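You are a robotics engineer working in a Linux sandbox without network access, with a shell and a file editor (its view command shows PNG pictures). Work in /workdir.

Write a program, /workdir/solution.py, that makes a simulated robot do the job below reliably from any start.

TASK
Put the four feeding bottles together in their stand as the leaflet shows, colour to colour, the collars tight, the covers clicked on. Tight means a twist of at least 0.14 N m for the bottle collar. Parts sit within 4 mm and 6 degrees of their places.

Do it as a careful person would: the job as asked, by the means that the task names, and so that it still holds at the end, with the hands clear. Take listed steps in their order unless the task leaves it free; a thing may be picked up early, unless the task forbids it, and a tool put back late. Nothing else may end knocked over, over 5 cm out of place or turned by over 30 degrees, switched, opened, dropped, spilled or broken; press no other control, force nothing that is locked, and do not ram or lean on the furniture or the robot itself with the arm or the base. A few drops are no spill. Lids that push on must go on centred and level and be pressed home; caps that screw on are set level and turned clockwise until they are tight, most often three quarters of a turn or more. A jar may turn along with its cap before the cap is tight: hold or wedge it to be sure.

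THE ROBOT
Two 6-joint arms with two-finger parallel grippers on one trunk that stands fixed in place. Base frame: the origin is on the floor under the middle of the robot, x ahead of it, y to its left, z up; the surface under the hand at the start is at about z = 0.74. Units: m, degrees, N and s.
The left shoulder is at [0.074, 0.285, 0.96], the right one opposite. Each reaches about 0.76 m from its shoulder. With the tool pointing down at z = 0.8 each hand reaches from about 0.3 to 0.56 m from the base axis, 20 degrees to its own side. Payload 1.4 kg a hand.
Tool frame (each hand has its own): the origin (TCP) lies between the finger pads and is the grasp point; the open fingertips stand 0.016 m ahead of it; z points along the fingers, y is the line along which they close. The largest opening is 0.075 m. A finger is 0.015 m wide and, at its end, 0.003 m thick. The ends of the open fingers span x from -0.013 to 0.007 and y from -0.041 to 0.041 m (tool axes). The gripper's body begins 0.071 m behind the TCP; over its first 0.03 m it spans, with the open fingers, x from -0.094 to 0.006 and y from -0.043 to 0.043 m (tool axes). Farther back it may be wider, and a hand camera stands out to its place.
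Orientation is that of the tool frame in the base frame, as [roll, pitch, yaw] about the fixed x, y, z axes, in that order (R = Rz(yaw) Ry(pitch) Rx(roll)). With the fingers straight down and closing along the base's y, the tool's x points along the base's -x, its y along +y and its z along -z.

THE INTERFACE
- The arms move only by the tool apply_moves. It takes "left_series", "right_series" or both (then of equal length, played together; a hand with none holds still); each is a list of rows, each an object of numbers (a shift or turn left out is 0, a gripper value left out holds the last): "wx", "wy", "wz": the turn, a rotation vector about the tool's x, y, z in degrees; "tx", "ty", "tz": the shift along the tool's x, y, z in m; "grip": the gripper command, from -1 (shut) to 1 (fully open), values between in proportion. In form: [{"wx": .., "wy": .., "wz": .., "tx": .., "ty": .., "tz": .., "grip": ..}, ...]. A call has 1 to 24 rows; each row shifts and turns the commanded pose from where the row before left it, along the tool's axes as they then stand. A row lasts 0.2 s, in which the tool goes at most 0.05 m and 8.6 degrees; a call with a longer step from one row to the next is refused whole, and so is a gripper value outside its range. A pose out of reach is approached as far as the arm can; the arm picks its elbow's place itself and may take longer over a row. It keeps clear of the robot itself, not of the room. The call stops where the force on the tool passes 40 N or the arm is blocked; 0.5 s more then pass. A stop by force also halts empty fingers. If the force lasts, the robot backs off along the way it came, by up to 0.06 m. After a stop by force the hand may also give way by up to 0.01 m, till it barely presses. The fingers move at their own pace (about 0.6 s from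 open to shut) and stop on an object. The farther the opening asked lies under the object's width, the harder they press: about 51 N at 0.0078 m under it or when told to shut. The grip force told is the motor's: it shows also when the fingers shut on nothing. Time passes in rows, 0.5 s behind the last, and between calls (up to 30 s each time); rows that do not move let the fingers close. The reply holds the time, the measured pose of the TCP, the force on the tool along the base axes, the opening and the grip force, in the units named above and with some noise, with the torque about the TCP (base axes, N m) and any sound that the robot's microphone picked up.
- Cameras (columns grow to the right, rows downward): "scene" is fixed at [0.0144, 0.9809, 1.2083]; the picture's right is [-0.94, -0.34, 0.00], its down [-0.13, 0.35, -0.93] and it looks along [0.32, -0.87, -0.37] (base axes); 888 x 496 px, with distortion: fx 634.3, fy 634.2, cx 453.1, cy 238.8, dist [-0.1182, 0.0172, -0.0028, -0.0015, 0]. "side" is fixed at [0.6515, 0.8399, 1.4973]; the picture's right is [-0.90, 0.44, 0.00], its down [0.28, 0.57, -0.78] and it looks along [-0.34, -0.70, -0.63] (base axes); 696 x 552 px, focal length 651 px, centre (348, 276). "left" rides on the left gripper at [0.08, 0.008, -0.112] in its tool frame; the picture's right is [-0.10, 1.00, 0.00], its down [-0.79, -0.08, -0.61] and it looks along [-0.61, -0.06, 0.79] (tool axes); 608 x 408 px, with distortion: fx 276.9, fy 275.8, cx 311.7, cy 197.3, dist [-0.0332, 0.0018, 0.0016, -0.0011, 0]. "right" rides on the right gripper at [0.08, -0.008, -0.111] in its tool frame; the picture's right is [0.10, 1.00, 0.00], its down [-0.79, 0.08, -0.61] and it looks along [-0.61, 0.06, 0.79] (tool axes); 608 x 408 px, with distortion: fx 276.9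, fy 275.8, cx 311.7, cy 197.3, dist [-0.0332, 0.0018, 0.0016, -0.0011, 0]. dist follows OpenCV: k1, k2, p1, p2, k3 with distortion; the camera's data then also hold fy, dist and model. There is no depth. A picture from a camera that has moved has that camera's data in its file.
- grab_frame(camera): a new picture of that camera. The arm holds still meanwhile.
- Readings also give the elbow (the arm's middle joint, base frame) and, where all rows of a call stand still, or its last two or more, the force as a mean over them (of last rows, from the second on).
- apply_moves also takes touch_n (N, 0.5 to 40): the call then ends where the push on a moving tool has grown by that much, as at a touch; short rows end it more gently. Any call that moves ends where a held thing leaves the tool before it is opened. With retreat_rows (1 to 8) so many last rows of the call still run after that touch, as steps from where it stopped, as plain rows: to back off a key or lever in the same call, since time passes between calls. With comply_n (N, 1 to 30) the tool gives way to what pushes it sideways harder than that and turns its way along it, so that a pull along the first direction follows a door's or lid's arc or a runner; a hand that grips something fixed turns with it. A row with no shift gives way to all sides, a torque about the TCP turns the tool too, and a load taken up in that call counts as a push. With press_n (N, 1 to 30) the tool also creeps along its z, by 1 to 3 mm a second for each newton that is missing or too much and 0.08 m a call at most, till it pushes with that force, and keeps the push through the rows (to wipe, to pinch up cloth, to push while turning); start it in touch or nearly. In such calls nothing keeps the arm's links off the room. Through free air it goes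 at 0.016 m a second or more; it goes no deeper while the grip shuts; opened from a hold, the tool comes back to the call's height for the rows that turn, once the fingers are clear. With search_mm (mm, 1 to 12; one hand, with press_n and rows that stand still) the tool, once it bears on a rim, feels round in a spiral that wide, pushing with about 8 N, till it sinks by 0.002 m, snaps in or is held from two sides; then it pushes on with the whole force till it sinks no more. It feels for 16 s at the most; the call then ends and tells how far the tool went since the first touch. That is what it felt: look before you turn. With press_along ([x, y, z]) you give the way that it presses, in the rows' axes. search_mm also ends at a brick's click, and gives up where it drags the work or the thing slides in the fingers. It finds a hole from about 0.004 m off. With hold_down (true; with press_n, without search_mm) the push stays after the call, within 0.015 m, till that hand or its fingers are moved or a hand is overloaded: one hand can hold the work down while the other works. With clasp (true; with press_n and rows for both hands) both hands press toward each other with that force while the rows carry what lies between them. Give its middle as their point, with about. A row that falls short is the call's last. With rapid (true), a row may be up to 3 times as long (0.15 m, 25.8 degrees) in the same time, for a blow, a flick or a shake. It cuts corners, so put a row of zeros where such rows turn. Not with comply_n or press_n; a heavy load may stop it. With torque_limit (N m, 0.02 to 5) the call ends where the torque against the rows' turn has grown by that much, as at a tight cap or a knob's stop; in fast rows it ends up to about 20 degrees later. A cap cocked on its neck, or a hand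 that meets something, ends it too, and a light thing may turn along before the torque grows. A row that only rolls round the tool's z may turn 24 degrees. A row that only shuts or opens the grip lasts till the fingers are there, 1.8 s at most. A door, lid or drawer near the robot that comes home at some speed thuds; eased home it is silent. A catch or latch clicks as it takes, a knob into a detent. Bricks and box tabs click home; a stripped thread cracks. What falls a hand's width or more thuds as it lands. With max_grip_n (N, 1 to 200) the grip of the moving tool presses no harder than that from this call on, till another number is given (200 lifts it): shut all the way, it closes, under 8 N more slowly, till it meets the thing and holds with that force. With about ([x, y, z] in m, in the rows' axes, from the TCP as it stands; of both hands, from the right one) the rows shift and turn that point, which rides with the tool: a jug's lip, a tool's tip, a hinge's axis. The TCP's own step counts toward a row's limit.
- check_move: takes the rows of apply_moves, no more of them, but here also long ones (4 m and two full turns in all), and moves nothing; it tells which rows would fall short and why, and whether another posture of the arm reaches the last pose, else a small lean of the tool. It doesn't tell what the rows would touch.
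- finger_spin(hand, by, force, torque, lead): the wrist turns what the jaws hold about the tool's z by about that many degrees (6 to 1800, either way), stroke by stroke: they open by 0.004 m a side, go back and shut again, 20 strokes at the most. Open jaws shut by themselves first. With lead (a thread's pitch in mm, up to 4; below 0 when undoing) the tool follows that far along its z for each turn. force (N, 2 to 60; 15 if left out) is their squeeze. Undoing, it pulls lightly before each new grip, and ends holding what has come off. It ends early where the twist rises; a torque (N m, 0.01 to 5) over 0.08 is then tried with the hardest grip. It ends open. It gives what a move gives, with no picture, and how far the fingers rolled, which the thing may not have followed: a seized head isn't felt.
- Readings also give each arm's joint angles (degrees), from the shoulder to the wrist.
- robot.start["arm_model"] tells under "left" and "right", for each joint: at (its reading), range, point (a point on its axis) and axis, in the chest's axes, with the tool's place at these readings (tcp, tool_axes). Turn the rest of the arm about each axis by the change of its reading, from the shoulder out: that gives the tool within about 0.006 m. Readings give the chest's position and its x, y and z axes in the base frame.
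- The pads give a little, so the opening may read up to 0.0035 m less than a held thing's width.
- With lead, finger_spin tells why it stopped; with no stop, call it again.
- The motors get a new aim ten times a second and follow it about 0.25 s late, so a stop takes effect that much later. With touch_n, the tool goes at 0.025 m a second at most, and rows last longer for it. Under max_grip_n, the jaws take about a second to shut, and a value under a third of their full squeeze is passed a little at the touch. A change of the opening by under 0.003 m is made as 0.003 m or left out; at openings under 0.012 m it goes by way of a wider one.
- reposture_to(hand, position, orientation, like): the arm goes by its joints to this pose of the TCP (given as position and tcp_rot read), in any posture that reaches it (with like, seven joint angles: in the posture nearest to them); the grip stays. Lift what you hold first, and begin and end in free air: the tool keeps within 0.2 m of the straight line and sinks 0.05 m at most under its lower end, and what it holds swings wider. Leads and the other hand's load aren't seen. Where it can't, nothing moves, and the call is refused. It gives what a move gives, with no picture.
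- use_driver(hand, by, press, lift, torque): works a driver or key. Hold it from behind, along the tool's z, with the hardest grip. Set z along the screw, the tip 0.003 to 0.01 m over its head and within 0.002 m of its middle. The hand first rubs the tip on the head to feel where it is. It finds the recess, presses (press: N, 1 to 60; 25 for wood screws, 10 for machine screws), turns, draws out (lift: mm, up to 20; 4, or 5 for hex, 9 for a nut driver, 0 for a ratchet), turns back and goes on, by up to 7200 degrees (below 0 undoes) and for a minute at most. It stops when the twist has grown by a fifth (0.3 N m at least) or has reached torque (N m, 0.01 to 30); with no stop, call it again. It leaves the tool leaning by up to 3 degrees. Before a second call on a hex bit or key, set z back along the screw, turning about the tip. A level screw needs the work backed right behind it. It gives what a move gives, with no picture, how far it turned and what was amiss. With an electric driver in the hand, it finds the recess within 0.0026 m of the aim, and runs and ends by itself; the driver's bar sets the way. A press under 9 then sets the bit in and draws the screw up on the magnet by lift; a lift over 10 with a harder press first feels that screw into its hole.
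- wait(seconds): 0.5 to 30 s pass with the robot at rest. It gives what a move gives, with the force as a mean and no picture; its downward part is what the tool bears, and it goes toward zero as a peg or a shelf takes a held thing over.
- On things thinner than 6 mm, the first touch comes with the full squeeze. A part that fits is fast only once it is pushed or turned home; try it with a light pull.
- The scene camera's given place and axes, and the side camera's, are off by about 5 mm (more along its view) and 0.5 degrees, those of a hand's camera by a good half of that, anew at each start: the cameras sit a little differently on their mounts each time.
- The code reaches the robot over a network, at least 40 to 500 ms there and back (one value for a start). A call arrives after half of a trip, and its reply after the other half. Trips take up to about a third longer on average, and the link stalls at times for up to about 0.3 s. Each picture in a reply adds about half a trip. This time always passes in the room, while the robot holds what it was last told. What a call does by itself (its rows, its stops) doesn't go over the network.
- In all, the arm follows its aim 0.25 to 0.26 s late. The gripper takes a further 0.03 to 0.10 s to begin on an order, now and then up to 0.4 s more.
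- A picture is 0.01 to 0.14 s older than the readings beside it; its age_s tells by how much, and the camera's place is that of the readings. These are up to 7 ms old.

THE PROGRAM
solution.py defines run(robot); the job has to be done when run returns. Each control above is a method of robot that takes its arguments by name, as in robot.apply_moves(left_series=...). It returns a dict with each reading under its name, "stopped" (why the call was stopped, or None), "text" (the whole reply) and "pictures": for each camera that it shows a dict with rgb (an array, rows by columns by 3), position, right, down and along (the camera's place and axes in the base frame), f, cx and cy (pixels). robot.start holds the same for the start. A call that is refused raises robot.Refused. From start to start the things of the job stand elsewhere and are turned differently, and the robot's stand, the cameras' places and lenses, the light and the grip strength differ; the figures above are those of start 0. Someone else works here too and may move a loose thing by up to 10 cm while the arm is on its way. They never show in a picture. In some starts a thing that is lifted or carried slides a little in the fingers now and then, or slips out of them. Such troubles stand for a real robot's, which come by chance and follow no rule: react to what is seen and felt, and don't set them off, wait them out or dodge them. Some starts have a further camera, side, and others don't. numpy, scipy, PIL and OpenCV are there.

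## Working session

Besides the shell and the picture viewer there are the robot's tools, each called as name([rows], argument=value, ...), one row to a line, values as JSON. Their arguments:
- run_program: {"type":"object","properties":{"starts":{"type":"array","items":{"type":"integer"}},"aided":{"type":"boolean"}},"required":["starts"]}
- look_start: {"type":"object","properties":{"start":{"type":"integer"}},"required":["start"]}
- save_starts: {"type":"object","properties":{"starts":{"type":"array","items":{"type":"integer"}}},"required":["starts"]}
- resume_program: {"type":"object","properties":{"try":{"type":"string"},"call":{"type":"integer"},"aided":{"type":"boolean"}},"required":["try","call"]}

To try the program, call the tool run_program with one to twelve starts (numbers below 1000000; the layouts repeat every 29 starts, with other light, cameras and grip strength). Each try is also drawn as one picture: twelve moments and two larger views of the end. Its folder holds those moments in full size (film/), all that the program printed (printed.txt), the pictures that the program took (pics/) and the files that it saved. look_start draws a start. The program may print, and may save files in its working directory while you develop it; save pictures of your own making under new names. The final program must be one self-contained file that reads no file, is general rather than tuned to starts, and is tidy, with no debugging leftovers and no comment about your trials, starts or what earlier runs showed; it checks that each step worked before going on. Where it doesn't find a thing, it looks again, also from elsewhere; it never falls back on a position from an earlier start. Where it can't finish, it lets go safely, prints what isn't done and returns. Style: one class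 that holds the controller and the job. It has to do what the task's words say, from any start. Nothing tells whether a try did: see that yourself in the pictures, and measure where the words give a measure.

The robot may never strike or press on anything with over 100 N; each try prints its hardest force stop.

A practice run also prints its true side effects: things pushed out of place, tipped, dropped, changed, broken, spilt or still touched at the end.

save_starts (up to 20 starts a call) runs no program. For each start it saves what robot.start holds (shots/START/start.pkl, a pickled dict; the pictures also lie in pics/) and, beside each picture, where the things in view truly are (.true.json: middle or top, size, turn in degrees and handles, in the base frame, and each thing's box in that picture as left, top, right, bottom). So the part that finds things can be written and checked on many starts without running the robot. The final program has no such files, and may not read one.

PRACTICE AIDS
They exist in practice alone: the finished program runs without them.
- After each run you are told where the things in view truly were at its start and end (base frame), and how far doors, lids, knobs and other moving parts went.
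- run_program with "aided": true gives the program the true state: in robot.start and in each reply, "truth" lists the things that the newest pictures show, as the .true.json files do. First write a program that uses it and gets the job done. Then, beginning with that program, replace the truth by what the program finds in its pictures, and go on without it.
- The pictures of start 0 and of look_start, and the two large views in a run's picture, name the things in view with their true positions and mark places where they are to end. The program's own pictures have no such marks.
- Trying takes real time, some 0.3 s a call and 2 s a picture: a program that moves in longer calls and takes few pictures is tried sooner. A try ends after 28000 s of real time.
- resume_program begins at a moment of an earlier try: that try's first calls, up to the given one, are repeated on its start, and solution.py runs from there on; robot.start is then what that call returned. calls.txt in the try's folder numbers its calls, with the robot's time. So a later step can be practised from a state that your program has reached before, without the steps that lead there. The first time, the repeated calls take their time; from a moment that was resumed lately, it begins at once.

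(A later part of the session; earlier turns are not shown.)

```bash
cd /workdir; cat src/c_vis.py src/d_see.py
```

```text
# ---------------------------------------------------------------- pictures

def camera_pose(picture):
    axes = np.stack([picture["right"], picture["down"], picture["along"]], 1)
    return make_pose(np.array(picture["position"]), Rotation.from_matrix(axes).as_matrix())


def make_view(picture, rack_hue):
    """A picture with its lens, and for each paint a map of how well the pixels agree with it."""
    rgb = np.asarray(picture["rgb"], np.float32)
    hue, saturation, value = cv2.split(cv2.cvtColor(cv2.GaussianBlur(rgb, (0, 0), 0.7), cv2.COLOR_RGB2HSV))
    paint = {"white": ramp(saturation, 0.3, 0.17) * ramp(value, 75, 115)}
    for name, (hue0, hue1, sat0, sat1, chroma, bright) in PAINTS.items():
        soft = 3
        if name == "pale blue":  # a blue cast brings the rack's hue up to that of the vents
            hue0 = float(np.clip(rack_hue + 8, hue0, 202))
        paint[name] = (ramp(hue, hue0 - soft, hue0 + soft) * ramp(hue, hue1 + soft, hue1 - soft)
                       * ramp(saturation, sat0 * 0.8, sat0 * 1.2) * ramp(saturation, sat1 * 1.15, sat1 * 0.85)
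                       * ramp(saturation * value, chroma * 0.7, chroma * 1.3)
                       * ramp(value, bright * 0.8 - 1, bright * 1.2))
    return Record(rgb=rgb, paint=paint, size=np.array(rgb.shape[1::-1]), pose=camera_pose(picture),
                  focal=np.array([picture["f"], picture.get("fy", picture["f"])]),
                  centre=np.array([picture["cx"], picture["cy"]]) - 0.5,
                  lens=np.array(picture.get("dist", [0] * 5), float))


def project(view, points):
    local = (points - view.pose[:3, 3]) @ view.pose[:3, :3]
    x, y = np.moveaxis(np.clip(local[..., :2] / np.maximum(local[..., 2:], 1e-3), -2, 2), -1, 0)
    k1, k2, p1, p2, k3 = view.lens
    r2 = np.minimum(x * x + y * y, 2.5)
    gain = 1 + r2 * (k1 + r2 * (k2 + r2 * k3))
    return view.centre + view.focal * np.stack([x * gain + 2 * p1 * x * y + p2 * (r2 + 2 * x * x),
                                                y * gain + p1 * (r2 + 2 * y * y) + 2 * p2 * x * y], -1)


def pixel_slopes(view, points):
    """How the points' pixels change as the points move."""
    steps = project(view, points[..., None, :] + 1e-5 * np.eye(3)) - project(view, points)[..., None, :]
    return np.swapaxes(steps, -1, -2) / 1e-5


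def rays(view, pixels):
    flat = ((np.reshape(pixels, (-1, 1, 2)) - view.centre) / view.focal).astype(float)
    flat = cv2.undistortPoints(flat, np.eye(3), view.lens)[:, 0]
    return unit(np.c_[flat, np.ones(len(flat))]) @ view.pose[:3, :3].T


def at_height(view, pixel, height):
    """The point of that height which a pixel shows."""
    eye, ray = view.pose[:3, 3], rays(view, pixel)[0]
    return eye + ray * (height - eye[2]) / min(ray[2], -0.05)


def sample(image, pixels):
    pixels = np.asarray(pixels, np.float32)
    return cv2.remap(image, pixels[..., 0], pixels[..., 1], cv2.INTER_LINEAR, borderMode=cv2.BORDER_REPLICATE)


def ray_hits(kind, foot, axis, eye, directions):
    """How far along each ray a part's surface lies; infinite where the ray misses it."""
    profile = PROFILES[kind]
    (r0, h0), (r1, h1) = profile[:-1].T, profile[1:].T + [[0], [1e-6]]
    height, climb = (eye - foot) @ axis, (directions @ axis)[:, None] + 1e-9
    origin, sideways = eye - foot - height * axis, directions - climb * axis
    a, b = (sideways ** 2).sum(1)[:, None], (sideways @ origin)[:, None]
    start, span = (h0 - height) / climb, (h1 - h0) / climb
    square = a * span ** 2 - (r1 - r0) ** 2 + 1e-18
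    linear = (a * start + b) * span - r0 * (r1 - r0)
    root = linear ** 2 - square * (a * start ** 2 + 2 * b * start + origin @ origin - r0 ** 2)
    share = (np.multiply.outer([-1, 1], np.sqrt(np.maximum(root, 0))) - linear) / square
    distance = start + share * span
    return np.where((root >= 0) & (share >= 0) & (share <= 1) & (distance > 0), distance, np.inf).min((0, 2))


def subset(record, keep):
    return Record(**{name: values[keep] for name, values in vars(record).items()})


def outline(view, kind, foot, axis, spacing=3.0):
    """Points along a part's outline and circles as the view would show them, with outward normals."""
    profile, axes, eye = PROFILES[kind], axes_round(axis), view.pose[:3, 3]
    local = (eye - foot) @ axes
    step = spacing * max(0.08, norm(local - profile[-1, 1] * UP / 2)) / view.focal[0]
    rows = []
    for radius, height, mark in [(*corner, RIM) for corner in profile[1:-1]] + CIRCLES.get(kind, []):
        angles = np.arange(0, 2 * np.pi, min(step / radius, 0.8))
        rows.append(np.c_[angles, np.tile([radius, height, 0, 0, mark], (len(angles), 1))])
    for low, high in zip(profile[1:-2], profile[2:-1]):
        slope = high - low
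        grazing = (low[0] * slope[1] - (low[1] - local[2]) * slope[0]) / (slope[1] * norm(local[:2]) + 1e-12)
        if abs(grazing) < 1:
            count = max(1, int(norm(slope) / step))
            along = low + np.outer((np.arange(count) + 0.5) / count, slope)
            for angle in np.arctan2(local[1], local[0]) + np.arccos(grazing) * np.array([-1, 1]):
                rows.append(np.c_[np.full(count, angle), along, np.tile([*slope, RIM], (count, 1))])
    angle, radius, height, widen, rise, mark = np.concatenate(rows).T[..., None]
    radial = heading(angle[:, 0]) @ axes.T
    points = foot + radius * radial + height * axis
    tangent = np.where(rise > 0, widen * radial + rise * axis, np.cross(axis, radial))
    ray, distance = unit(points - eye), norm(points - eye)
    normal = unit(np.cross(tangent, ray))
    one, other = (ray_hits(kind, foot, axis, eye, unit(ray + sign * 0.15 / view.focal[0] * normal))
                  for sign in (1, -1))
    outward = np.select([mark == HOLE, mark == LABEL_FOOT], [-radial, -axis], axis)
    mark, height = mark[:, 0], height[:, 0]
    normal *= np.where(mark == RIM, np.where(np.isinf(one), 1, -1), np.sign((normal * outward).sum(1)))[:, None]
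    facing = np.abs(np.maximum(one, other) - distance) < 0.002
    shown = np.where(mark == RIM, np.isinf(one) != np.isinf(other), facing)
    slopes = pixel_slopes(view, points)
    across = unit(np.einsum("nij,nj->ni", slopes, tangent)[:, ::-1] * [1, -1])
    across *= np.sign(np.einsum("ni,nij,nj->n", across, slopes, normal))[:, None]
    pixels = project(view, points)
    line = Record(points=points, pixels=pixels, across=across, slopes=np.einsum("ni,nij->nj", across, slopes),
                  mark=mark, distance=distance,
                  painted=(kind != "bottle") | ((height >= LABEL[0]) & (height <= LABEL[1])))
    return subset(line, shown & (ray @ view.pose[:3, 2] > 0.3))


def in_sight(view, pixels):
    """Which pixels lie in the picture and are not covered by the hand."""
    inside = ((pixels > 3) & (pixels < view.size - 4)).all(-1)
    column, row = np.moveaxis(np.clip(pixels, 0, view.size - 1).astype(int), -1, 0)
    return inside & ~view.covered[row, column]


def find_edges(view, line, colour, reach):
    """Searches across an outline for the edge of that paint: offsets in pixels and their weights."""
    steps = np.arange(-reach - 3, reach + 3.01, 0.5)
    pixels = line.pixels[:, None] + steps[:, None] * line.across[:, None]
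    paint, rgb = sample(view.paint[colour], pixels), sample(view.rgb, pixels)
    if not line.painted.all():
        paint[~line.painted] = sample(view.paint["white"], pixels[~line.painted])
    lit = paint * rgb.max(2)
    lit = np.minimum(1, 1.5 * (lit / (lit.max(1, keepdims=True) + 10)) ** 2)
    paint = np.where((line.mark == HOLE)[:, None], lit, paint)
    count, rows = len(steps) - 12, np.arange(len(pixels))
    fall = sum(paint[:, 6 - k:6 - k + count] - paint[:, 6 + k:6 + k + count] for k in range(2, 6)) / 4
    rough = (fall * (1 - 0.3 * (steps[6:-6] / reach) ** 2)).argmax(1) + 6
    change = (rgb[rows, rough - 4] + rgb[rows, rough - 5] - rgb[rows, rough + 4] - rgb[rows, rough + 5]) / 2
    level = np.einsum("nsc,nc->ns", rgb, unit(change))
    drop = np.pad(level[:, :-4] + level[:, 1:-3] - level[:, 3:-1] - level[:, 4:], ((0, 0), (2, 2)))
    peak = rough - 3 + drop[rows[:, None], rough[:, None] + np.arange(-3, 4)].argmax(1)
    before, top, after = (drop[rows, peak + k] for k in (-1, 0, 1))
    offset = steps[peak] + 0.25 * np.clip((before - after) / np.minimum(before - 2 * top + after, -1e-6), -1, 1)
    offset += 0.4 * (change.sum(1) < 0)  # a bright background bleeds into the part
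    found = (fall[rows, rough - 6] > 0.35) & (norm(change) > 18) & (top >= np.maximum(before, after))
    return offset, found * np.clip(norm(change) / 60, 0, 1)


def best_shift(paint, line, window):
    """The shift, up to a window of pixels, at which an outline best encloses paint, and how well it does."""
    line = subset(line, line.painted & (line.mark != HOLE))
    line = subset(line, slice(None, None, len(line.mark) // 60 + 1))
    size = 2 * window + 1
    total = np.zeros((size, size), np.float32)
    for sign in (1, -1):
        for pixel in line.pixels - sign * 2 * line.across:
            total += sign * cv2.getRectSubPix(paint, (size, size), tuple(pixel))
    row, column = np.unravel_index(total.argmax(), total.shape)
    return np.array([column, row]) - window, total.max() / max(len(line.mark), 8)


def finger_corners(gap, side):
    """Corners of the cuts through one finger, in the tool frame."""
    return np.array([[x, side * (gap / 2 + y), z] for z, *span, thick in FINGER for x in span for y in (0, thick)])


def resting_height(kind, axis):
    """How high a part's foot lies over the surface that it rests on."""
    return (PROFILES[kind] @ [norm(axis[:2]), -axis[2]]).max()


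class BottleJob:
    """The controller and the job."""

    def __init__(self, robot):
        self.robot, self.reply = robot, robot.start
        self.parts, self.posts, self.surveyed, self.work_area, self.heard = [], [], False, None, ""
        self.boxes = {"robot": (make_pose([0, 0, 0.8], np.eye(3)), np.array([0.17, 0.44, 0.062]))}
        self.random = np.random.default_rng(0)
        self.state = np.zeros(2 * ARM_SIZE + 6 * 4 * len(PROFILES))
        self.cov = np.diag(np.r_[ARM_SPREAD, ARM_SPREAD, 0 * self.state[2 * ARM_SIZE:]] ** 2)
        self.arms = {}
        for k, hand in enumerate(SIDE):
            index = np.arange(k * ARM_SIZE, (k + 1) * ARM_SIZE)
            tool = shifted(read_pose(self.reply, hand), arm_base(hand))
            self.arms[hand] = Record(index=index, state=self.state[index[0]:index[-1] + 1], held=None,
                                     mount=np.linalg.inv(tool) @ camera_pose(self.reply["pictures"][hand]),
                                     aim=read_pose(self.reply, hand), looked_from=self.joints(hand), rack_hue=0)
        for kind in PROFILES:
            for colour in COLOURS:
                at = 2 * ARM_SIZE + 6 * len(self.parts)
                self.parts.append(Record(
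                    kind=kind, paint={"vent": "pale blue", "teat": "yellow"}.get(kind, colour),
                    index=np.arange(at, at + 6), foot=self.state[at:at + 3], axis=self.state[at + 3:at + 6],
                    known=False, lost=True, hand=None, ring=None, fitted=False, done=False, setbacks=0,
                    match=0.0, share=0.0))
        self.rings = self.parts[:4]

    # ------------------------------------------------------------ where things are

    def joints(self, hand):
        return inverse(read_pose(self.reply, hand))

    def tool(self, hand):
        return true_arm(hand, self.arms[hand].state, self.joints(hand))[1]

    def solve(self, hand, pose):
        return joints_for(hand, self.arms[hand].state, pose)

    def gap(self, hand):
        return self.reply[hand + "_finger_gap"]

    def where(self, part, tool=None):
        """A part's foot and axis in the base frame; those of a held part are kept in the tool frame."""
        if part.hand is None:
            return part.foot.copy(), part.axis.copy()
        tool = self.tool(part.hand) if tool is None else tool
        return tool[:3, :3] @ part.foot + tool[:3, 3], tool[:3, :3] @ part.axis

    def set_part(self, part, foot, axis, spread, lean):
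        """Starts a part's estimate afresh, with these spreads of its position and of its axis."""
        part.foot[:], part.axis[:] = foot, unit(axis)
        self.cov[part.index], self.cov[:, part.index] = 0, 0
        self.doubt([part], spread, lean)

    def tie(self, part, base, height, spread, lean):
        """Starts a part's estimate afresh on the axis of another part, at a height above that one's foot."""
        link = np.eye(6) + height * np.eye(6, k=3)
        self.state[part.index] = link @ self.state[base.index]
        self.cov[part.index] = link @ self.cov[base.index]
        self.cov[:, part.index] = self.cov[:, base.index] @ link.T
        self.doubt([part], spread, lean, part.foot + HANDLING[part.kind].rim * part.axis)

    def doubt(self, parts, spread, lean, pivot=None):
        """Allows for a common shift of these parts, and a turn about a pivot or the first one's foot."""
        moves, pivot = np.zeros((6, len(self.state))), parts[0].foot if pivot is None else pivot
        lean = np.reshape(lean, (-1, 1))
        for part in parts:
            moves[:3, part.index[:3]] = np.eye(3) * spread
            moves[3:, part.index[:3]] = np.cross(np.eye(3), part.foot - pivot) * lean
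            moves[3:, part.index[3:]] = np.cross(np.eye(3), part.axis) * lean
        self.cov += moves.T @ moves

    # ------------------------------------------------------------ seeing

    def look(self, hand):
        """Takes a picture with a hand's camera and brings the estimates up to date with it."""
        view = self.open_view(hand, self.robot.grab_frame(camera=hand)["pictures"][hand])
        self.track(view)
        self.discover(view)
        return view

    def open_view(self, hand, picture):
        arm = self.arms[hand]
        view = make_view(picture, arm.rack_hue)
        view.hand, view.q = hand, inverse(shifted(view.pose @ np.linalg.inv(arm.mount), -arm_base(hand)))
        keep = np.exp(-norm(view.q - arm.looked_from) / (30 * DEG))
        drift, arm.looked_from = arm.index[DRIFT], view.q
        self.state[drift] *= keep
        self.cov[drift] *= keep
        self.cov[:, drift] *= keep
        self.cov[drift, drift] += (1.03 - keep ** 2) * ARM_SPREAD[DRIFT] ** 2
        self.aim(view)
        nudged = self.camera(hand, arm.state + 1e-5 * np.eye(ARM_SIZE), view.q)[1] @ np.linalg.inv(view.pose)
        view.twists = np.c_[nudged[:, :3, 3], rotation_vector(nudged[:, :3, :3])].T / 1e-5
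        covered = np.zeros(view.rgb.shape[:2], np.uint8)
        body = np.array([[x, y, z] for x in (-0.094, 0.008) for y in (-0.07, 0.07) for z in (-0.09, -0.064)])
        for corners in [finger_corners(self.gap(hand), side) for side in (1, -1)] + [body]:
            pixels = project(view, carry(view.tool, corners)).astype(np.int32)
            cv2.fillConvexPoly(covered, cv2.convexHull(pixels), 1)
        margin = int(7 + 3000 * np.sqrt(np.diag(self.cov)[arm.index[MOUNT_SHIFT]].max()))
        view.covered = cv2.dilate(covered, np.ones((margin, margin))) > 0
        return view

    def camera(self, hand, state, q):
        tool = true_arm(hand, state, q)[1]
        return tool, tool @ self.arms[hand].mount @ make_pose(state[..., MOUNT_SHIFT],
                                                              rotation(state[..., MOUNT_TURN]))

    def aim(self, view):
        view.tool, view.pose = self.camera(view.hand, self.arms[view.hand].state, view.q)

    def seen_at(self, view, part):
        return self.where(part, view.tool if part.hand == view.hand else None)

    def middle(self, view, part):
        foot, axis = self.seen_at(view, part)
        return foot + axis * PROFILES[part.kind][-1, 1] / 2

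    def visible_outline(self, view, part):
        """The share of a part's outline that nothing hides, and that shows against another paint."""
        line = outline(view, part.kind, *self.seen_at(view, part))
        whole, eye = len(line.mark), view.pose[:3, 3]
        if part.hand and part.kind == "teat":  # the fingers squash it
            across, middle = view.tool[:3, 1], self.middle(view, part)
            squash = np.clip(1 - (self.gap(part.hand) + 0.0006) / HANDLING["teat"].width, 0, 0.4)
            line.points -= squash * np.outer((line.points - middle) @ across, across)
            line.pixels = project(view, line.points)
        line = subset(line, in_sight(view, line.pixels))
        for other in self.parts:
            if other is part or other.lost or not len(line.mark):
                continue
            towards = self.middle(view, other) - eye
            size = norm(PROFILES[other.kind] - [0, PROFILES[other.kind][-1, 1] / 2]).max()
            if norm(np.cross(unit(line.points - eye), towards)).min() > size + 0.004:
                continue
            within, beyond = (ray_hits(other.kind, *self.seen_at(view, other), eye,
                                       rays(view, line.pixels + shift * line.across)) for shift in (-2, 2.5))
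            alike = other.paint == part.paint and other.kind != "bottle"
            hidden = (within < line.distance - 0.002) | (beyond < line.distance - 0.012)
            line = subset(line, ~hidden & ~(alike & np.isfinite(beyond) & (line.mark == RIM)))
        return line, len(line.mark) / max(whole, 1)

    def sensitivity(self, view, part, points, slopes):
        """How picture measures with these slopes at points of a part change with the state."""
        rows = np.zeros((len(points), len(self.state)))
        arm, (foot, axis) = self.arms[view.hand], self.seen_at(view, part)
        rows[:, arm.index] = -np.c_[slopes, np.cross(points, slopes)] @ view.twists
        frame = np.eye(3)
        if part.hand:
            rows[:, arm.index[:MOUNT_SHIFT.start]] = 0
            frame = view.tool[:3, :3]
        rows[:, part.index] = np.c_[slopes @ frame, np.cross(np.cross(points - foot, slopes), axis) @ frame]
        return rows

    def centre_on(self, view, parts):
        """Shifts the estimates till the parts' outlines lie on their paint, as a start for the edge fit."""
        cov = self.cov.copy()

        def forecast(part):
            point = self.middle(view, part)
            rows = self.sensitivity(view, part, np.array([point, point]), pixel_slopes(view, point))
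            return project(view, point), rows, rows @ cov @ rows.T + 1.2 ** 2 * np.eye(2)

        for _ in range(3):
            matches = []
            for part in parts:
                pixel, _, spread = forecast(part)
                window = int(min(50, 3.5 * np.sqrt(np.linalg.eigvalsh(spread)[1])))
                if window > 5 and (window < 20 or part.kind not in ("vent", "teat")):
                    line = self.visible_outline(view, part)[0]
                    shift, score = best_shift(view.paint[part.paint], line, window)
                    if score > 0.45 and line.painted.sum() > 14:
                        matches.append((score, part, pixel + shift))
            for _, part, found in sorted(matches, key=lambda match: -match[0]):
                pixel, rows, spread = forecast(part)
                if (found - pixel) @ np.linalg.solve(spread, found - pixel) < 20:
                    gain = cov @ rows.T @ np.linalg.inv(spread)
                    self.state += gain @ (found - pixel)
                    cov -= gain @ rows @ cov
                    self.aim(view)
            if not matches:
                break

    def fit_edges(self, view, parts, prior, cov, reaches):
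        """An iterated Kalman update from the parts' edges. Returns the new covariance."""
        posterior = cov
        for reach in reaches:
            size = len(prior)
            normal = np.zeros((size + 1, size + 1))
            for part in parts:
                line, part.share = self.visible_outline(view, part)
                part.shown, part.match, part.support = line.painted.sum(), 0.0, 0
                if part.shown < 8:
                    continue
                # A cover's sides mirror what is round them, so its paint ends less sharply.
                blur = max(1, 0.001 * (part.kind == "cover") * view.focal[0] / line.distance.mean())
                offset, weight = find_edges(view, line, part.paint, round(reach * blur))
                offset /= blur
                close = (weight > 0) & (np.abs(offset) < max(reach - 1, 1.2))
                part.match = close[line.painted].mean()
                part.support = close.sum() - 2 * (~close & line.painted).sum()
                if part.match < 0.45:
                    continue
                weight *= np.where(line.painted, 1, 0.4) / (1 + (offset / (0.4 * reach)) ** 2)
                weight *= min(1, 25 / weight.sum()) / 0.45 ** 2
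                rows = self.sensitivity(view, part, line.points, line.slopes) / blur
                rows = np.c_[rows, offset + rows @ (self.state - prior)]
                swell = 0.25 ** 2 + (0.00015 * view.focal[0] / line.distance.mean()) ** 2
                common = weight @ rows  # a swelling of the whole outline tells nothing
                normal += (rows.T * weight) @ rows - np.outer(common, common) / (weight.sum() + 1 / swell)
            posterior = np.linalg.solve(np.eye(size) + cov @ normal[:size, :size], cov)
            self.state[:] = prior + posterior @ normal[:size, size]
            for part in self.parts:
                part.axis[:] = unit(part.axis)
            self.aim(view)
        return (posterior + posterior.T) / 2

    def track(self, view):
        parts = []
        for part in self.parts:
            part.match, part.shown, part.share = 0.0, 0, 0.0
            if part.known and part.hand in (None, view.hand):
                local = (self.middle(view, part) - view.pose[:3, 3]) @ view.pose[:3, :3]
                if norm(local) < 0.62 and local[2] > 0.5 * norm(local):
                    parts.append(part)
        prior = self.state.copy()
        self.centre_on(view, parts)
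        self.cov = self.fit_edges(view, parts, prior, self.cov, (4, 3, 2, 2))
        for part in parts:
            if part.match > 0.6 and part.share > 0.3:
                part.lost = False
            elif part.match < 0.3 and part.share > 0.6 and part.shown > 25 and not (part.hand or part.fitted):
                part.lost = True
            if not (part.hand or part.fitted) and any(
                    other is not part and other.kind == part.kind and not other.lost and not other.hand
                    and norm(self.middle(view, other) - self.middle(view, part)) < 0.008 for other in parts):
                part.known, part.lost = False, True  # one thing has been taken for two

    def unexplained_blobs(self, view, paint):
        """Patches of a paint over the table that belong to no known part."""
        mask = ((view.paint[paint] > 0.5) & ~view.covered).astype(np.uint8)
        for part in self.parts:
            if not part.lost and (part.paint == paint or part.kind == "bottle"):
                pixels = outline(view, part.kind, *self.seen_at(view, part)).pixels
                if len(pixels) > 2 and part.kind == "vent":
                    for pixel in pixels:
                        cv2.circle(mask, tuple(pixel.astype(int)), 3, 0, -1)
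                    foot, axis = self.seen_at(view, part)
                    for radius, height in PROFILES["vent"][1:5]:
                        point = foot + height * axis
                        size = int(radius * view.focal[0] / norm(point - view.pose[:3, 3]))
                        cv2.circle(mask, tuple(project(view, point).astype(int)), size, 0, -1)
                elif len(pixels) > 2 and part.paint == paint:
                    hull = cv2.convexHull(pixels.astype(np.int32))
                    cv2.fillConvexPoly(mask, hull, 0)
                    cv2.polylines(mask, [hull], True, 0, 5)
        _, labels, stats, centres = cv2.connectedComponentsWithStats(mask)
        for (*_, width, height, area), centre in zip(stats[1:], centres[1:]):
            point = at_height(view, centre, TABLE + 0.02)
            distance = norm(point - view.pose[:3, 3])
            if (area * (distance / view.focal[0]) ** 2 > 0.018 ** 2 and area > 40 and distance < 0.58
                    and 0.1 < point[0] < 0.95 and abs(point[1]) < 0.9):
                yield centre, max(width, height), mask

    def discover(self, view):
        """Searches a view for the parts whose place is not known."""
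        for paint in dict.fromkeys(part.paint for part in self.parts):
            for _ in range(3):
                missing = [part for part in self.parts if part.paint == paint and part.lost]
                if not missing or not any(self.identify(view, missing, *blob)
                                          for blob in self.unexplained_blobs(view, paint)):
                    break

    def identify(self, view, missing, centre, size, mask):
        """Tries the shapes of their paint on a blob, and takes the best one if it is one of these parts."""
        paint = missing[0].paint
        spare, saved = missing[0], self.state.copy()
        probe = Record(**vars(spare))
        probe.hand = None
        image = view.paint[paint] * cv2.dilate(mask, np.ones((3, 3)))
        guesses = []
        for kind in dict.fromkeys(part.kind for part in self.parts if part.paint == paint):
            wanted = self.surveyed and any(part.kind == kind for part in missing)
            for tilt in RESTING_TILTS[kind][:None if wanted else 1]:
                for azimuth in range(0, 360, 15) if 0 < tilt < 180 else [0]:
                    axis = np.sin(tilt * DEG) * heading(azimuth * DEG) + np.cos(tilt * DEG) * UP
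                    middle = axis * PAINTED_MIDDLE[kind]
                    height = TABLE + (kind != "ring") * resting_height(kind, axis) + middle[2]
                    line = outline(view, kind, at_height(view, centre, height) - middle, axis)
                    shift, score = best_shift(image, line, min(40, size // 2 + 2))
                    guesses.append((score, kind, at_height(view, centre + shift, height) - middle, axis))
        best = None
        for score, probe.kind, foot, axis in sorted(guesses, key=lambda guess: -guess[0])[:4]:
            if score > 0.3:
                probe.foot[:], probe.axis[:] = foot, axis
                cov, lying = np.zeros_like(self.cov), abs(axis[2]) < 0.9
                cov[probe.index, probe.index] = np.array([0.01, 0.01] + [0.003 * lying] + [0.15 * lying] * 2
                                                         + [0.05 * lying]) ** 2
                self.fit_edges(view, [probe], self.state.copy(), cov, (4, 3, 2, 2))
                if probe.match > 0.72 and probe.share > 0.6 and probe.support > (best[0] if best else 12):
                    best = probe.support, probe.kind, probe.foot.copy(), probe.axis.copy(), lying
        self.state[:] = saved
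        choices = [part for part in missing if best and part.kind == best[1]]
        if not choices:
            return False
        _, _, foot, axis, lying = best
        part = min(choices, key=lambda choice: norm(choice.foot - foot))
        part.known, part.lost = True, False
        self.set_part(part, foot, axis, [0.05, 0.05, 0.003 if lying else 0.0001], np.array([0.06, 0.06, 0.2]) * lying)
        self.cov = self.fit_edges(view, [part], self.state.copy(), self.cov, (2, 2))
        return True
```

```bash
cd /workdir; cat src/e_move.py src/f_survey.py src/g_plan.py
```

```text
    # ------------------------------------------------------------ keeping clear

    def balls(self, hand, q, gap, load=None):
        """Balls (x, y, z, radius) that fill the arm, the hand and a held part, for each set of joint angles."""
        points, tool = true_arm(hand, self.arms[hand].state, q)
        local = [HAND]
        for z, near, far, thick in FINGER:
            radius = thick / 2
            for x in np.linspace(near + radius, far - radius, 3 if z > -0.05 else 4):
                local.append([[x, side * (gap / 2 + radius), z, radius] for side in (1, -1)])
        if load:
            for radius, low, high in HULLS[load.kind]:
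                heights = np.linspace(low, high, 2 + int((high - low) / max(radius, 0.012)))
                heights = np.clip(heights, min(low + radius * 0.6, high), max(high - radius * 0.6, low))
                local.append([[*(load.foot + height * load.axis), radius * 1.1] for height in heights])
        local = np.concatenate(local)
        shares = np.array([[0, 1, 0, 0], [0, 0.67, 0.33, 0], [0, 0.33, 0.67, 0], [0, 0, 1, 0], [0, 0, 0.4, 0.6]])
        centres = np.concatenate([carry(tool, local[:, :3]), shares @ points], -2)
        return centres, np.r_[local[:, 3], np.full(len(shares), 0.045)]

    def clearance(self, hand, q, gap, load=None, skip=()):
        """The least distance of the arm from everything else, for each set of joint angles."""
        centres, radii = self.balls(hand, q, gap, load)
        low, high = centres.min((0, 1)) - 0.12, centres.max((0, 1)) + 0.12
        room = centres[..., 2] - TABLE + 0.003  # the table's height is known better than the rest
        things = [(part.kind, part.foot, part.axis) for part in self.parts
                  if part.known and not part.hand and not any(part is other for other in skip)]
        for kind, foot, axis in things + self.posts:
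            if (low - 0.06 < foot).all() and (foot < high + 0.06).all():
                near = norm(centres - foot) < 0.2
                offsets = centres[near] - foot
                along = offsets @ axis
                out = norm(offsets - along[:, None] * axis)
                for radius, start, end in HULLS[kind]:
                    beyond = np.stack([out - radius, np.maximum(start - along, along - end)], -1)
                    room[near] = np.minimum(room[near], outside_by(beyond))
        for box in self.fixtures():
            room = np.minimum(room, from_box(centres, *box))
        other = next(name for name in SIDE if name != hand)
        others, sizes = self.balls(other, self.joints(other), self.gap(other))
        for centre, size in zip(others, sizes):
            if size > 0.01 and (low < centre).all() and (centre < high).all():
                room = np.minimum(room, norm(centres - centre) - size - 0.01)
        return (room - radii).min(-1)

    def headroom(self, hand, q):
        """How far the arm and its load keep above any loose part, wherever that may have been put."""
        centres, radii = self.balls(hand, q, self.gap(hand), self.arms[hand].held)
        bottles = any(part.kind == "bottle" and not part.fitted and not part.hand for part in self.parts)
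        return (centres[..., 2] - radii).min(-1) - TABLE - (0.135 if bottles else 0.065)

    def costs(self, hand, poses, ways, gap, skip=()):
        """How awkward each pose is, with the straight way out of it; infinite where it can't be used."""
        cost = np.full(poses.shape[:-2], np.inf)
        rough = inverse(shifted(poses, -arm_base(hand)))
        usable = ((rough > JOINT_LOW - 5 * DEG) & (rough < JOINT_HIGH + 5 * DEG)).all(-1) & (poses[..., 2, 2] < 0.2)
        ways = np.broadcast_to(ways, cost.shape + (3,))[usable]
        path = shifted(poses[usable][:, None], np.array([[0], [0.2], [0.55], [1]]) * ways[:, None])
        if len(path):
            q = self.solve(hand, path)
            margin = np.minimum(q - JOINT_LOW, JOINT_HIGH - q).min(1)
            each = 2 * np.exp(-margin / (6 * DEG)).sum(1) + 0.3 * np.abs(q[:, 0, 4])
            each[margin.min(1) < 1.5 * DEG] = np.inf
            for k, weight in enumerate((1.0, 0.7, 0.7, 0.7)):
                left = np.isfinite(each)
                if left.any():
                    room = self.clearance(hand, q[left, k], gap, skip=skip)
                    each[left] += np.where(room > 0.002, weight * (3 * np.exp(-room / 0.004)
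                                                                   + 0.5 * np.exp(-room / 0.015)), np.inf)
            cost[usable] = each
        return cost

    def route(self, hand, goal):
        """Joint angles to pass on a free way to the goal."""
        start, load, gap = self.joints(hand), self.arms[hand].held, self.gap(hand)
        ends = self.clearance(hand, np.array([start, goal]), gap, load)

        def safety(path):
            """The share of the wanted margin that a path keeps; near its ends less margin is wanted."""
            q = np.concatenate([np.linspace(a, b, 2 + int(np.abs(b - a).max() / (2.5 * DEG)))
                                for a, b in zip(path, path[1:])])
            tcp, room = forward(q)[1][:, :3, 3], self.clearance(hand, q, gap, load)
            away = norm(tcp - tcp[[0, -1], None])
            shares = (room + 0.003 - np.minimum(ends, 0.01)[:, None]) / (0.3 * away + 1e-6)
            aside = norm((tcp - tcp[[0, -1], None])[..., :2]).min(0)
            low = (self.headroom(hand, q) < 0) & (aside > 0.08)
            return min(np.maximum(shares.max(0), room / 0.03).min(), 1 - 0.4 * low.any())

        def raised(q, rise):
            pose = forward(q)[1]
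            pose = shifted(pose, rise * (UP - 0.4 * heading(q[0])))
            return np.clip(inverse(pose), JOINT_LOW, JOINT_HIGH)

        paths = [[start, raised(start, up), raised(goal, down), goal]
                 for up in (0, 0.05, 0.1, 0.16, 0.22) for down in (0, 0.05, 0.1, 0.16, 0.22)]
        for _ in range(150):
            path = paths[self.random.integers(25)]
            via = raised((start + goal) / 2 + self.random.normal(0, 15 * DEG, 6), self.random.uniform(0, 0.25))
            paths.append(path[:2] + [via] + path[2:])
        best, safest = 0.15, None
        for tried, path in enumerate(sorted(paths, key=lambda path: norm(np.diff(path, axis=0)).sum())):
            share = safety(path)
            if share > best:
                best, safest = share, path
            if best >= 1 - tried / 150:
                break
        if safest is None:
            raise RuntimeError(f"the {hand} arm has no free way")
        return safest

    # ------------------------------------------------------------ moving

    def call(self, name, **arguments):
        self.reply = getattr(self.robot, name)(**arguments)
        self.heard += str(self.reply.get("heard") or "")
        return self.reply["stopped"]

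    def play(self, hand, poses, pushing=False, **options):
        """Moves through poses given as readings. Returns why the robot stopped early, if it did."""
        arm = self.arms[hand]
        poses = np.concatenate([[arm.aim]] + [steps_between(start, end, 0.048, 8.3 * DEG)
                                              for start, end in zip([arm.aim, *poses], poses)])
        steps = np.linalg.inv(poses[:-1]) @ poses[1:]
        rows = [dict(zip(("tx", "ty", "tz", "wx", "wy", "wz"), row.tolist()))
                for row in np.c_[steps[:, :3, 3], rotation_vector(steps[:, :3, :3]) / DEG]]
        if norm(steps[-1, :3, 3]) > 0.012:
            rows.append({"tx": 0.0})  # time for the arm to catch up
        for first in range(0, len(rows), 24):
            if self.call("apply_moves", **{hand + "_series": rows[first:first + 24]}, **options):
                break
        # Friction scatters the arm round its aim, so a small miss counts only in part.
        reached = read_pose(self.reply, hand)
        small = norm((reached - poses[-1])[:3, 3]) < 0.005
        share = 1.0 if self.reply["stopped"] else 0.0 if pushing else 0.5 if small else 1.0
        arm.aim = between(poses[-1], reached, share)
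        return self.reply["stopped"]

    def go(self, hand, poses, **options):
        if self.play(hand, poses, **options):
            raise RuntimeError(f"the {hand} arm was stopped: {self.reply['stopped']}")

    def glide(self, hand, pose, step=0.025):
        """Moves straight to a true pose."""
        self.go(hand, steps_between(self.arms[hand].aim, forward(self.solve(hand, pose))[1], step, 6 * DEG))

    def rise(self, hand, height):
        self.glide(hand, shifted(self.tool(hand), height * UP))

    def bear(self, hand, poses, point, forces, **options):
        """Moves through true poses while a point of the tool bears down with these forces."""
        q = self.solve(hand, np.broadcast_to(poses, (len(forces), 4, 4)))
        return self.play(hand, forward(q - np.c_[forces] * yielding(q, point))[1], pushing=True, **options)

    def miss(self, hand, pose, point=PINCH):
        """How far a point of the tool is from where that pose has it, and by what angle the tool is off."""
        tool = self.tool(hand)
        return (pose - tool)[:3] @ np.r_[point, 1], norm(rotation_vector(pose[:3, :3] @ tool[:3, :3].T))

    def settle(self, hand, pose, within=0.001, point=PINCH):
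        """Repeats a straight move till the soft joints have got there."""
        for tried in range(7):
            shift, angle = self.miss(hand, pose, point)
            if norm(shift) < within and angle < 0.5 * DEG + 5 * within:
                break
            if tried > 1 and norm(shift) > 0.008:
                raise RuntimeError(f"the {hand} hand does not get to its place")
            self.glide(hand, pose)

    def travel(self, hand, q):
        """Goes to these joint angles by a free way."""
        path = self.route(hand, q)
        path[0] = inverse(self.arms[hand].aim)
        poses = []
        for start, goal in zip(path, path[1:]):
            fine = forward(np.linspace(start, goal, 200))[1]
            steps = np.linalg.inv(fine[:-1]) @ fine[1:]
            rows = np.cumsum(np.maximum(norm(steps[:, :3, 3]) / 0.042,
                                        norm(rotation_vector(steps[:, :3, :3])) / (7.5 * DEG)))
            if rows[-1] > 0.01:
                count = int(rows[-1]) + 1
                poses.extend(fine[1:][np.searchsorted(rows, np.arange(1, count + 1) / count * rows[-1] - 1e-9)])
        if poses:
            self.go(hand, poses)

    def set_gap(self, hand, gap, force=200):
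        grip = float(np.clip(2 * gap / FULL_GAP - 1, -1, 1))
        self.call("apply_moves", **{hand + "_series": [{"grip": grip}]}, max_grip_n=force)

    def park(self, hand):
        q = inverse(tool_pose([0.16, 0.22 * SIDE[hand], 0.06], 55 * SIDE[hand], 10))
        if norm(q - self.joints(hand)) > 10 * DEG:
            self.travel(hand, q)

    def make_room(self, hand):
        """Parks the other arm."""
        self.park(next(name for name in SIDE if name != hand))

    # ------------------------------------------------------------ searching

    def viewpoint(self, hand, target, azimuth, tilt, distance):
        """The tool pose from which the hand's camera has the target just above the fingers."""
        pose = tool_pose(target, azimuth, tilt)
        eye = self.arms[hand].mount[:3, 3] + distance * np.array([-np.sin(18 * DEG), 0, np.cos(18 * DEG)])
        return shifted(pose, -pose[..., :3, :3] @ eye)

    def survey(self):
        """Looks over the whole table with each hand in turn, and then for whatever has not been seen."""
        views = []
        for hand, side in SIDE.items():
            self.make_room(hand)
            for x, y, azimuth, tilt, distance in SURVEY:
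                pose = self.viewpoint(hand, [x, side * y, TABLE], side * azimuth, tilt, distance)
                self.travel(hand, inverse(shifted(pose, -arm_base(hand))))
                view = self.look(hand)
                view.rgb, view.paint = view.rgb.astype(np.uint8), None
                views.append(view)
        if not all(self.search(ring) for ring in self.rings):
            raise RuntimeError("the stand is nowhere to be seen")
        self.find_fixtures(views)
        self.surveyed = True
        for part in self.parts:
            self.search(part)
        feet = np.array([part.foot for part in self.parts if part.known])
        self.work_area = feet.min(0) + 0.04, feet.max(0)

    def find_fixtures(self, views):
        """Places the drying rack and the leaflet, by their pale footprints on a plan of the table."""
        cell = 0.003
        grid = np.stack(np.meshgrid(np.arange(0.1, 0.95, cell), np.arange(-0.6, 0.6, cell), TABLE + PLATE,
                                    indexing="ij"), -1)[:, :, 0]
        plans = {}
        for hand in SIDE:
            total, count = np.zeros(grid.shape), np.full(grid.shape[:2], 1e-3)
            for view in (view for view in views if view.hand == hand):
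                self.aim(view)
                pixels, ray = project(view, grid), unit(grid - view.pose[:3, 3])
                weight = in_sight(view, pixels) * (ray @ view.pose[:3, 2] > 0.5) * ray[..., 2] ** 4
                total, count = total + weight[..., None] * sample(view.rgb, pixels), count + weight
            plans[hand] = total, count
        plan = (sum(total[..., 1] for total, _ in plans.values()) / sum(count for _, count in plans.values()))
        plan[from_box(grid, *self.stand()) < 0.006] = np.median(plan)
        offsets = cell * np.stack(np.meshgrid(*[np.arange(-85, 86)] * 2, 0, indexing="ij"), -1)[:, :, 0]

        def best_place(half, border, open_behind):
            places = []
            for angle in np.arange(-45, 45.1, 1.5) * DEG:
                local = offsets @ turn(2, angle)
                beyond = (np.abs(local[..., 1::-1]) - half).max(-1)
                inside = ramp(beyond, cell / 2, -cell / 2)
                round_it = (1 - inside) * (beyond < border) * (local[..., 0] < (0 if open_behind else 1))
                score = cv2.filter2D(plan, -1, inside / inside.sum() - round_it / round_it.sum())
                places.append((score.max(), angle, np.unravel_index(score.argmax(), score.shape)))
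            _, angle, index = max(places)
            return make_pose(grid[index] - PLATE * UP, turn(2, angle))

        rack, leaflet = best_place(RACK, 0.012, False), best_place(LEAFLET, 0.02, True)
        self.boxes["rack"] = rack, np.array([*RACK[::-1], PLATE])
        self.posts = [("post", foot, UP) for foot in carry(rack, np.outer(np.arange(-1.5, 2), [0, 0.06, 0]))]
        self.boxes["leaflet"] = (leaflet @ make_pose([0.085, 0, 0.12], turn(1, 30 * DEG)),
                                 np.array([0.045, LEAFLET[0] + 0.005, 0.175]))
        on_rack = outside_by(np.abs((grid - rack[:3, 3]) @ rack[:3, :3])[..., 1::-1] - RACK) < -0.004
        for hand, (total, count) in plans.items():
            colour = np.median(total[on_rack] / count[on_rack, None], 0).astype(np.float32)
            self.arms[hand].rack_hue = cv2.cvtColor(colour[None, None], cv2.COLOR_RGB2HSV)[0, 0, 0]

    def stand(self):
        """The stand's plate as a box, its y along the rings."""
        feet = np.array([ring.foot for ring in self.rings])
        along = np.linalg.svd(feet - feet.mean(0))[2][0]
        return (make_pose(feet.mean(0), turn(2, np.arctan2(along[0], -along[1]))),
                np.array([*STAND[::-1], PLATE]))

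    def fixtures(self):
        return [*self.boxes.values()] + ([self.stand()] if self.surveyed else [])

    def inspect(self, point, distance, hands=SIDE):
        """Looks at a point from a free place in plain sight of it, a different one each time."""
        azimuths, tilts = np.meshgrid(np.arange(0, 360, 15), [-65, -55, 10, 20, 30, 40])
        choices = []
        for hand in hands:
            poses = self.viewpoint(hand, point, azimuths.ravel(), tilts.ravel(), distance)
            cost = self.costs(hand, poses, 0.02 * UP, self.gap(hand)) + self.random.uniform(0, 2, len(poses))
            q = self.solve(hand, poses)
            cost += 0.5 * norm(q - self.joints(hand)) + 5 * (self.headroom(hand, q) < 0)
            sight = unit((poses @ self.arms[hand].mount)[:, :3, 3] - point)
            for part in self.parts:
                if not part.lost and not part.hand and norm((part.foot - point)[:2]) > 0.03:
                    cost += 3 * np.isfinite(ray_hits(part.kind, part.foot, part.axis, point, sight))
            choices.append((cost.min(), hand, poses[cost.argmin()]))
        cost, hand, pose = min(choices, key=lambda choice: choice[0])
        if np.isfinite(cost):
            self.make_room(hand)
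            self.travel(hand, self.solve(hand, pose))
            self.look(hand)

    def search(self, part):
        """Looks for a lost part, from where it last was outwards. Returns whether its place is known."""
        spots = np.array([[x, y, TABLE + 0.03] for x in (0.27, 0.44, 0.61) for y in np.arange(-0.56, 0.6, 0.16)])
        last = self.where(part)[0] + part.axis * PAINTED_MIDDLE[part.kind]
        spots = list(spots[np.argsort(norm(spots - last))] if last.any() else self.random.permutation(spots))
        for spot in [last] * 2 * part.known + spots:
            if part.lost:
                self.inspect(spot, 0.3)
        return not part.lost

    # ------------------------------------------------------------ planning

    def grasps(self, hand, part, foot, axis, way=None, leans=slice(None)):
        """For each angle between tool and part, the best tool pose that holds it there, and its cost.

        The hand comes along the given way, or else along its fingers.
        """
        how = HANDLING[part.kind]
        poses = poses_round(foot + how.height * axis, axis, LEANS, PINCH)
        ways = -STANDOFF * poses[leans, :, :3, 2] if way is None else way
        cost = np.full(poses.shape[:2], np.inf)
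        cost[leans] = self.costs(hand, poses[leans], ways, how.opening, () if foot is part.foot else [part])
        return poses[np.arange(len(LEANS)), cost.argmin(1)], cost.min(1)

    def free_spots(self, part, near):
        """Places on the table, with the part's usual resting axis, the roomiest and nearest first."""
        low, high = self.work_area
        spots = np.array([[x, y, TABLE + 0.01] for x in np.arange(low[0], high[0], 0.03)
                          for y in np.arange(low[1], high[1], 0.03)])
        room = np.full(len(spots), 0.12)
        for other in self.parts:
            if other.known and not other.hand and other is not part:
                for share in (0, 1):
                    end = other.foot + share * PROFILES[other.kind][-1, 1] * other.axis
                    size = {"ring": 0.075, "bottle": 0.05}.get(other.kind, 0.025)
                    room = np.minimum(room, norm((spots - end)[:, :2]) - size)
        for box in self.fixtures():
            room = np.minimum(room, from_box(spots, *box))
        tilt = RESTING_TILTS[part.kind][0] * DEG
        merit = room - 0.25 * norm((spots - near)[:, :2])
        merit[room < (0.06 if tilt else 0.04)] = -np.inf
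        while np.isfinite(merit.max()):
            spot = spots[merit.argmax()] * [1, 1, 0]
            merit[norm((spots - spot)[:, :2]) < 0.05] = -np.inf
            for azimuth in np.arange(-120, 121, 40) * DEG if tilt else [0.0]:
                axis = np.sin(tilt) * heading(azimuth) + np.cos(tilt) * UP
                yield spot + (TABLE + resting_height(part.kind, axis)) * UP - 0.05 * axis * [1, 1, 0], axis

    def plan(self, part, seat):
        """How to bring a part to its seat: cost, hand, pose to pick it in, and a spot to set it down on the way."""
        how = HANDLING[part.kind]
        awkward = ((LEANS / DEG - how.lean) / 50) ** 2
        awkward = np.minimum(awkward, 0.5 + awkward[::-1])
        picks = {hand: self.grasps(hand, part, part.foot, part.axis) for hand in SIDE}
        fits = {hand: self.grasps(hand, part, seat, UP, how.pauses[0] * UP)[1] + awkward for hand in SIDE}
        best = Record(cost=np.inf)
        for hand, (poses, cost) in picks.items():
            total = cost + fits[hand]
            if total.min() < best.cost:
                best = Record(cost=total.min(), hand=hand, pose=poses[total.argmin()], spot=None)
        least = sum(min(cost.min() for cost in costs) for costs in ([pick[1] for pick in picks.values()],
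                                                                    fits.values()))
        taker = min(SIDE, key=lambda hand: fits[hand].min())
        giver = min(SIDE, key=lambda hand: picks[hand][1].min())
        near = np.array([0.38, 0.12 * (SIDE[taker] + SIDE[giver]), TABLE])
        for tried, spot in enumerate(self.free_spots(part, near)):
            if best.cost <= least + DETOUR + 3 * RESTING_COST + tried / 20 or not np.isfinite(least):
                break
            onward = min((self.grasps(hand, part, *spot, leans=np.isfinite(cost))[1] + cost).min()
                         for hand, cost in fits.items())
            for hand, (poses, cost) in picks.items():
                if DETOUR + onward + cost.min() < best.cost:
                    total = DETOUR + onward + cost + self.grasps(hand, part, *spot, leans=np.isfinite(cost))[1]
                    if total.min() < best.cost:
                        best = Record(cost=total.min(), hand=hand, pose=poses[total.argmin()], spot=spot)
        return best
```

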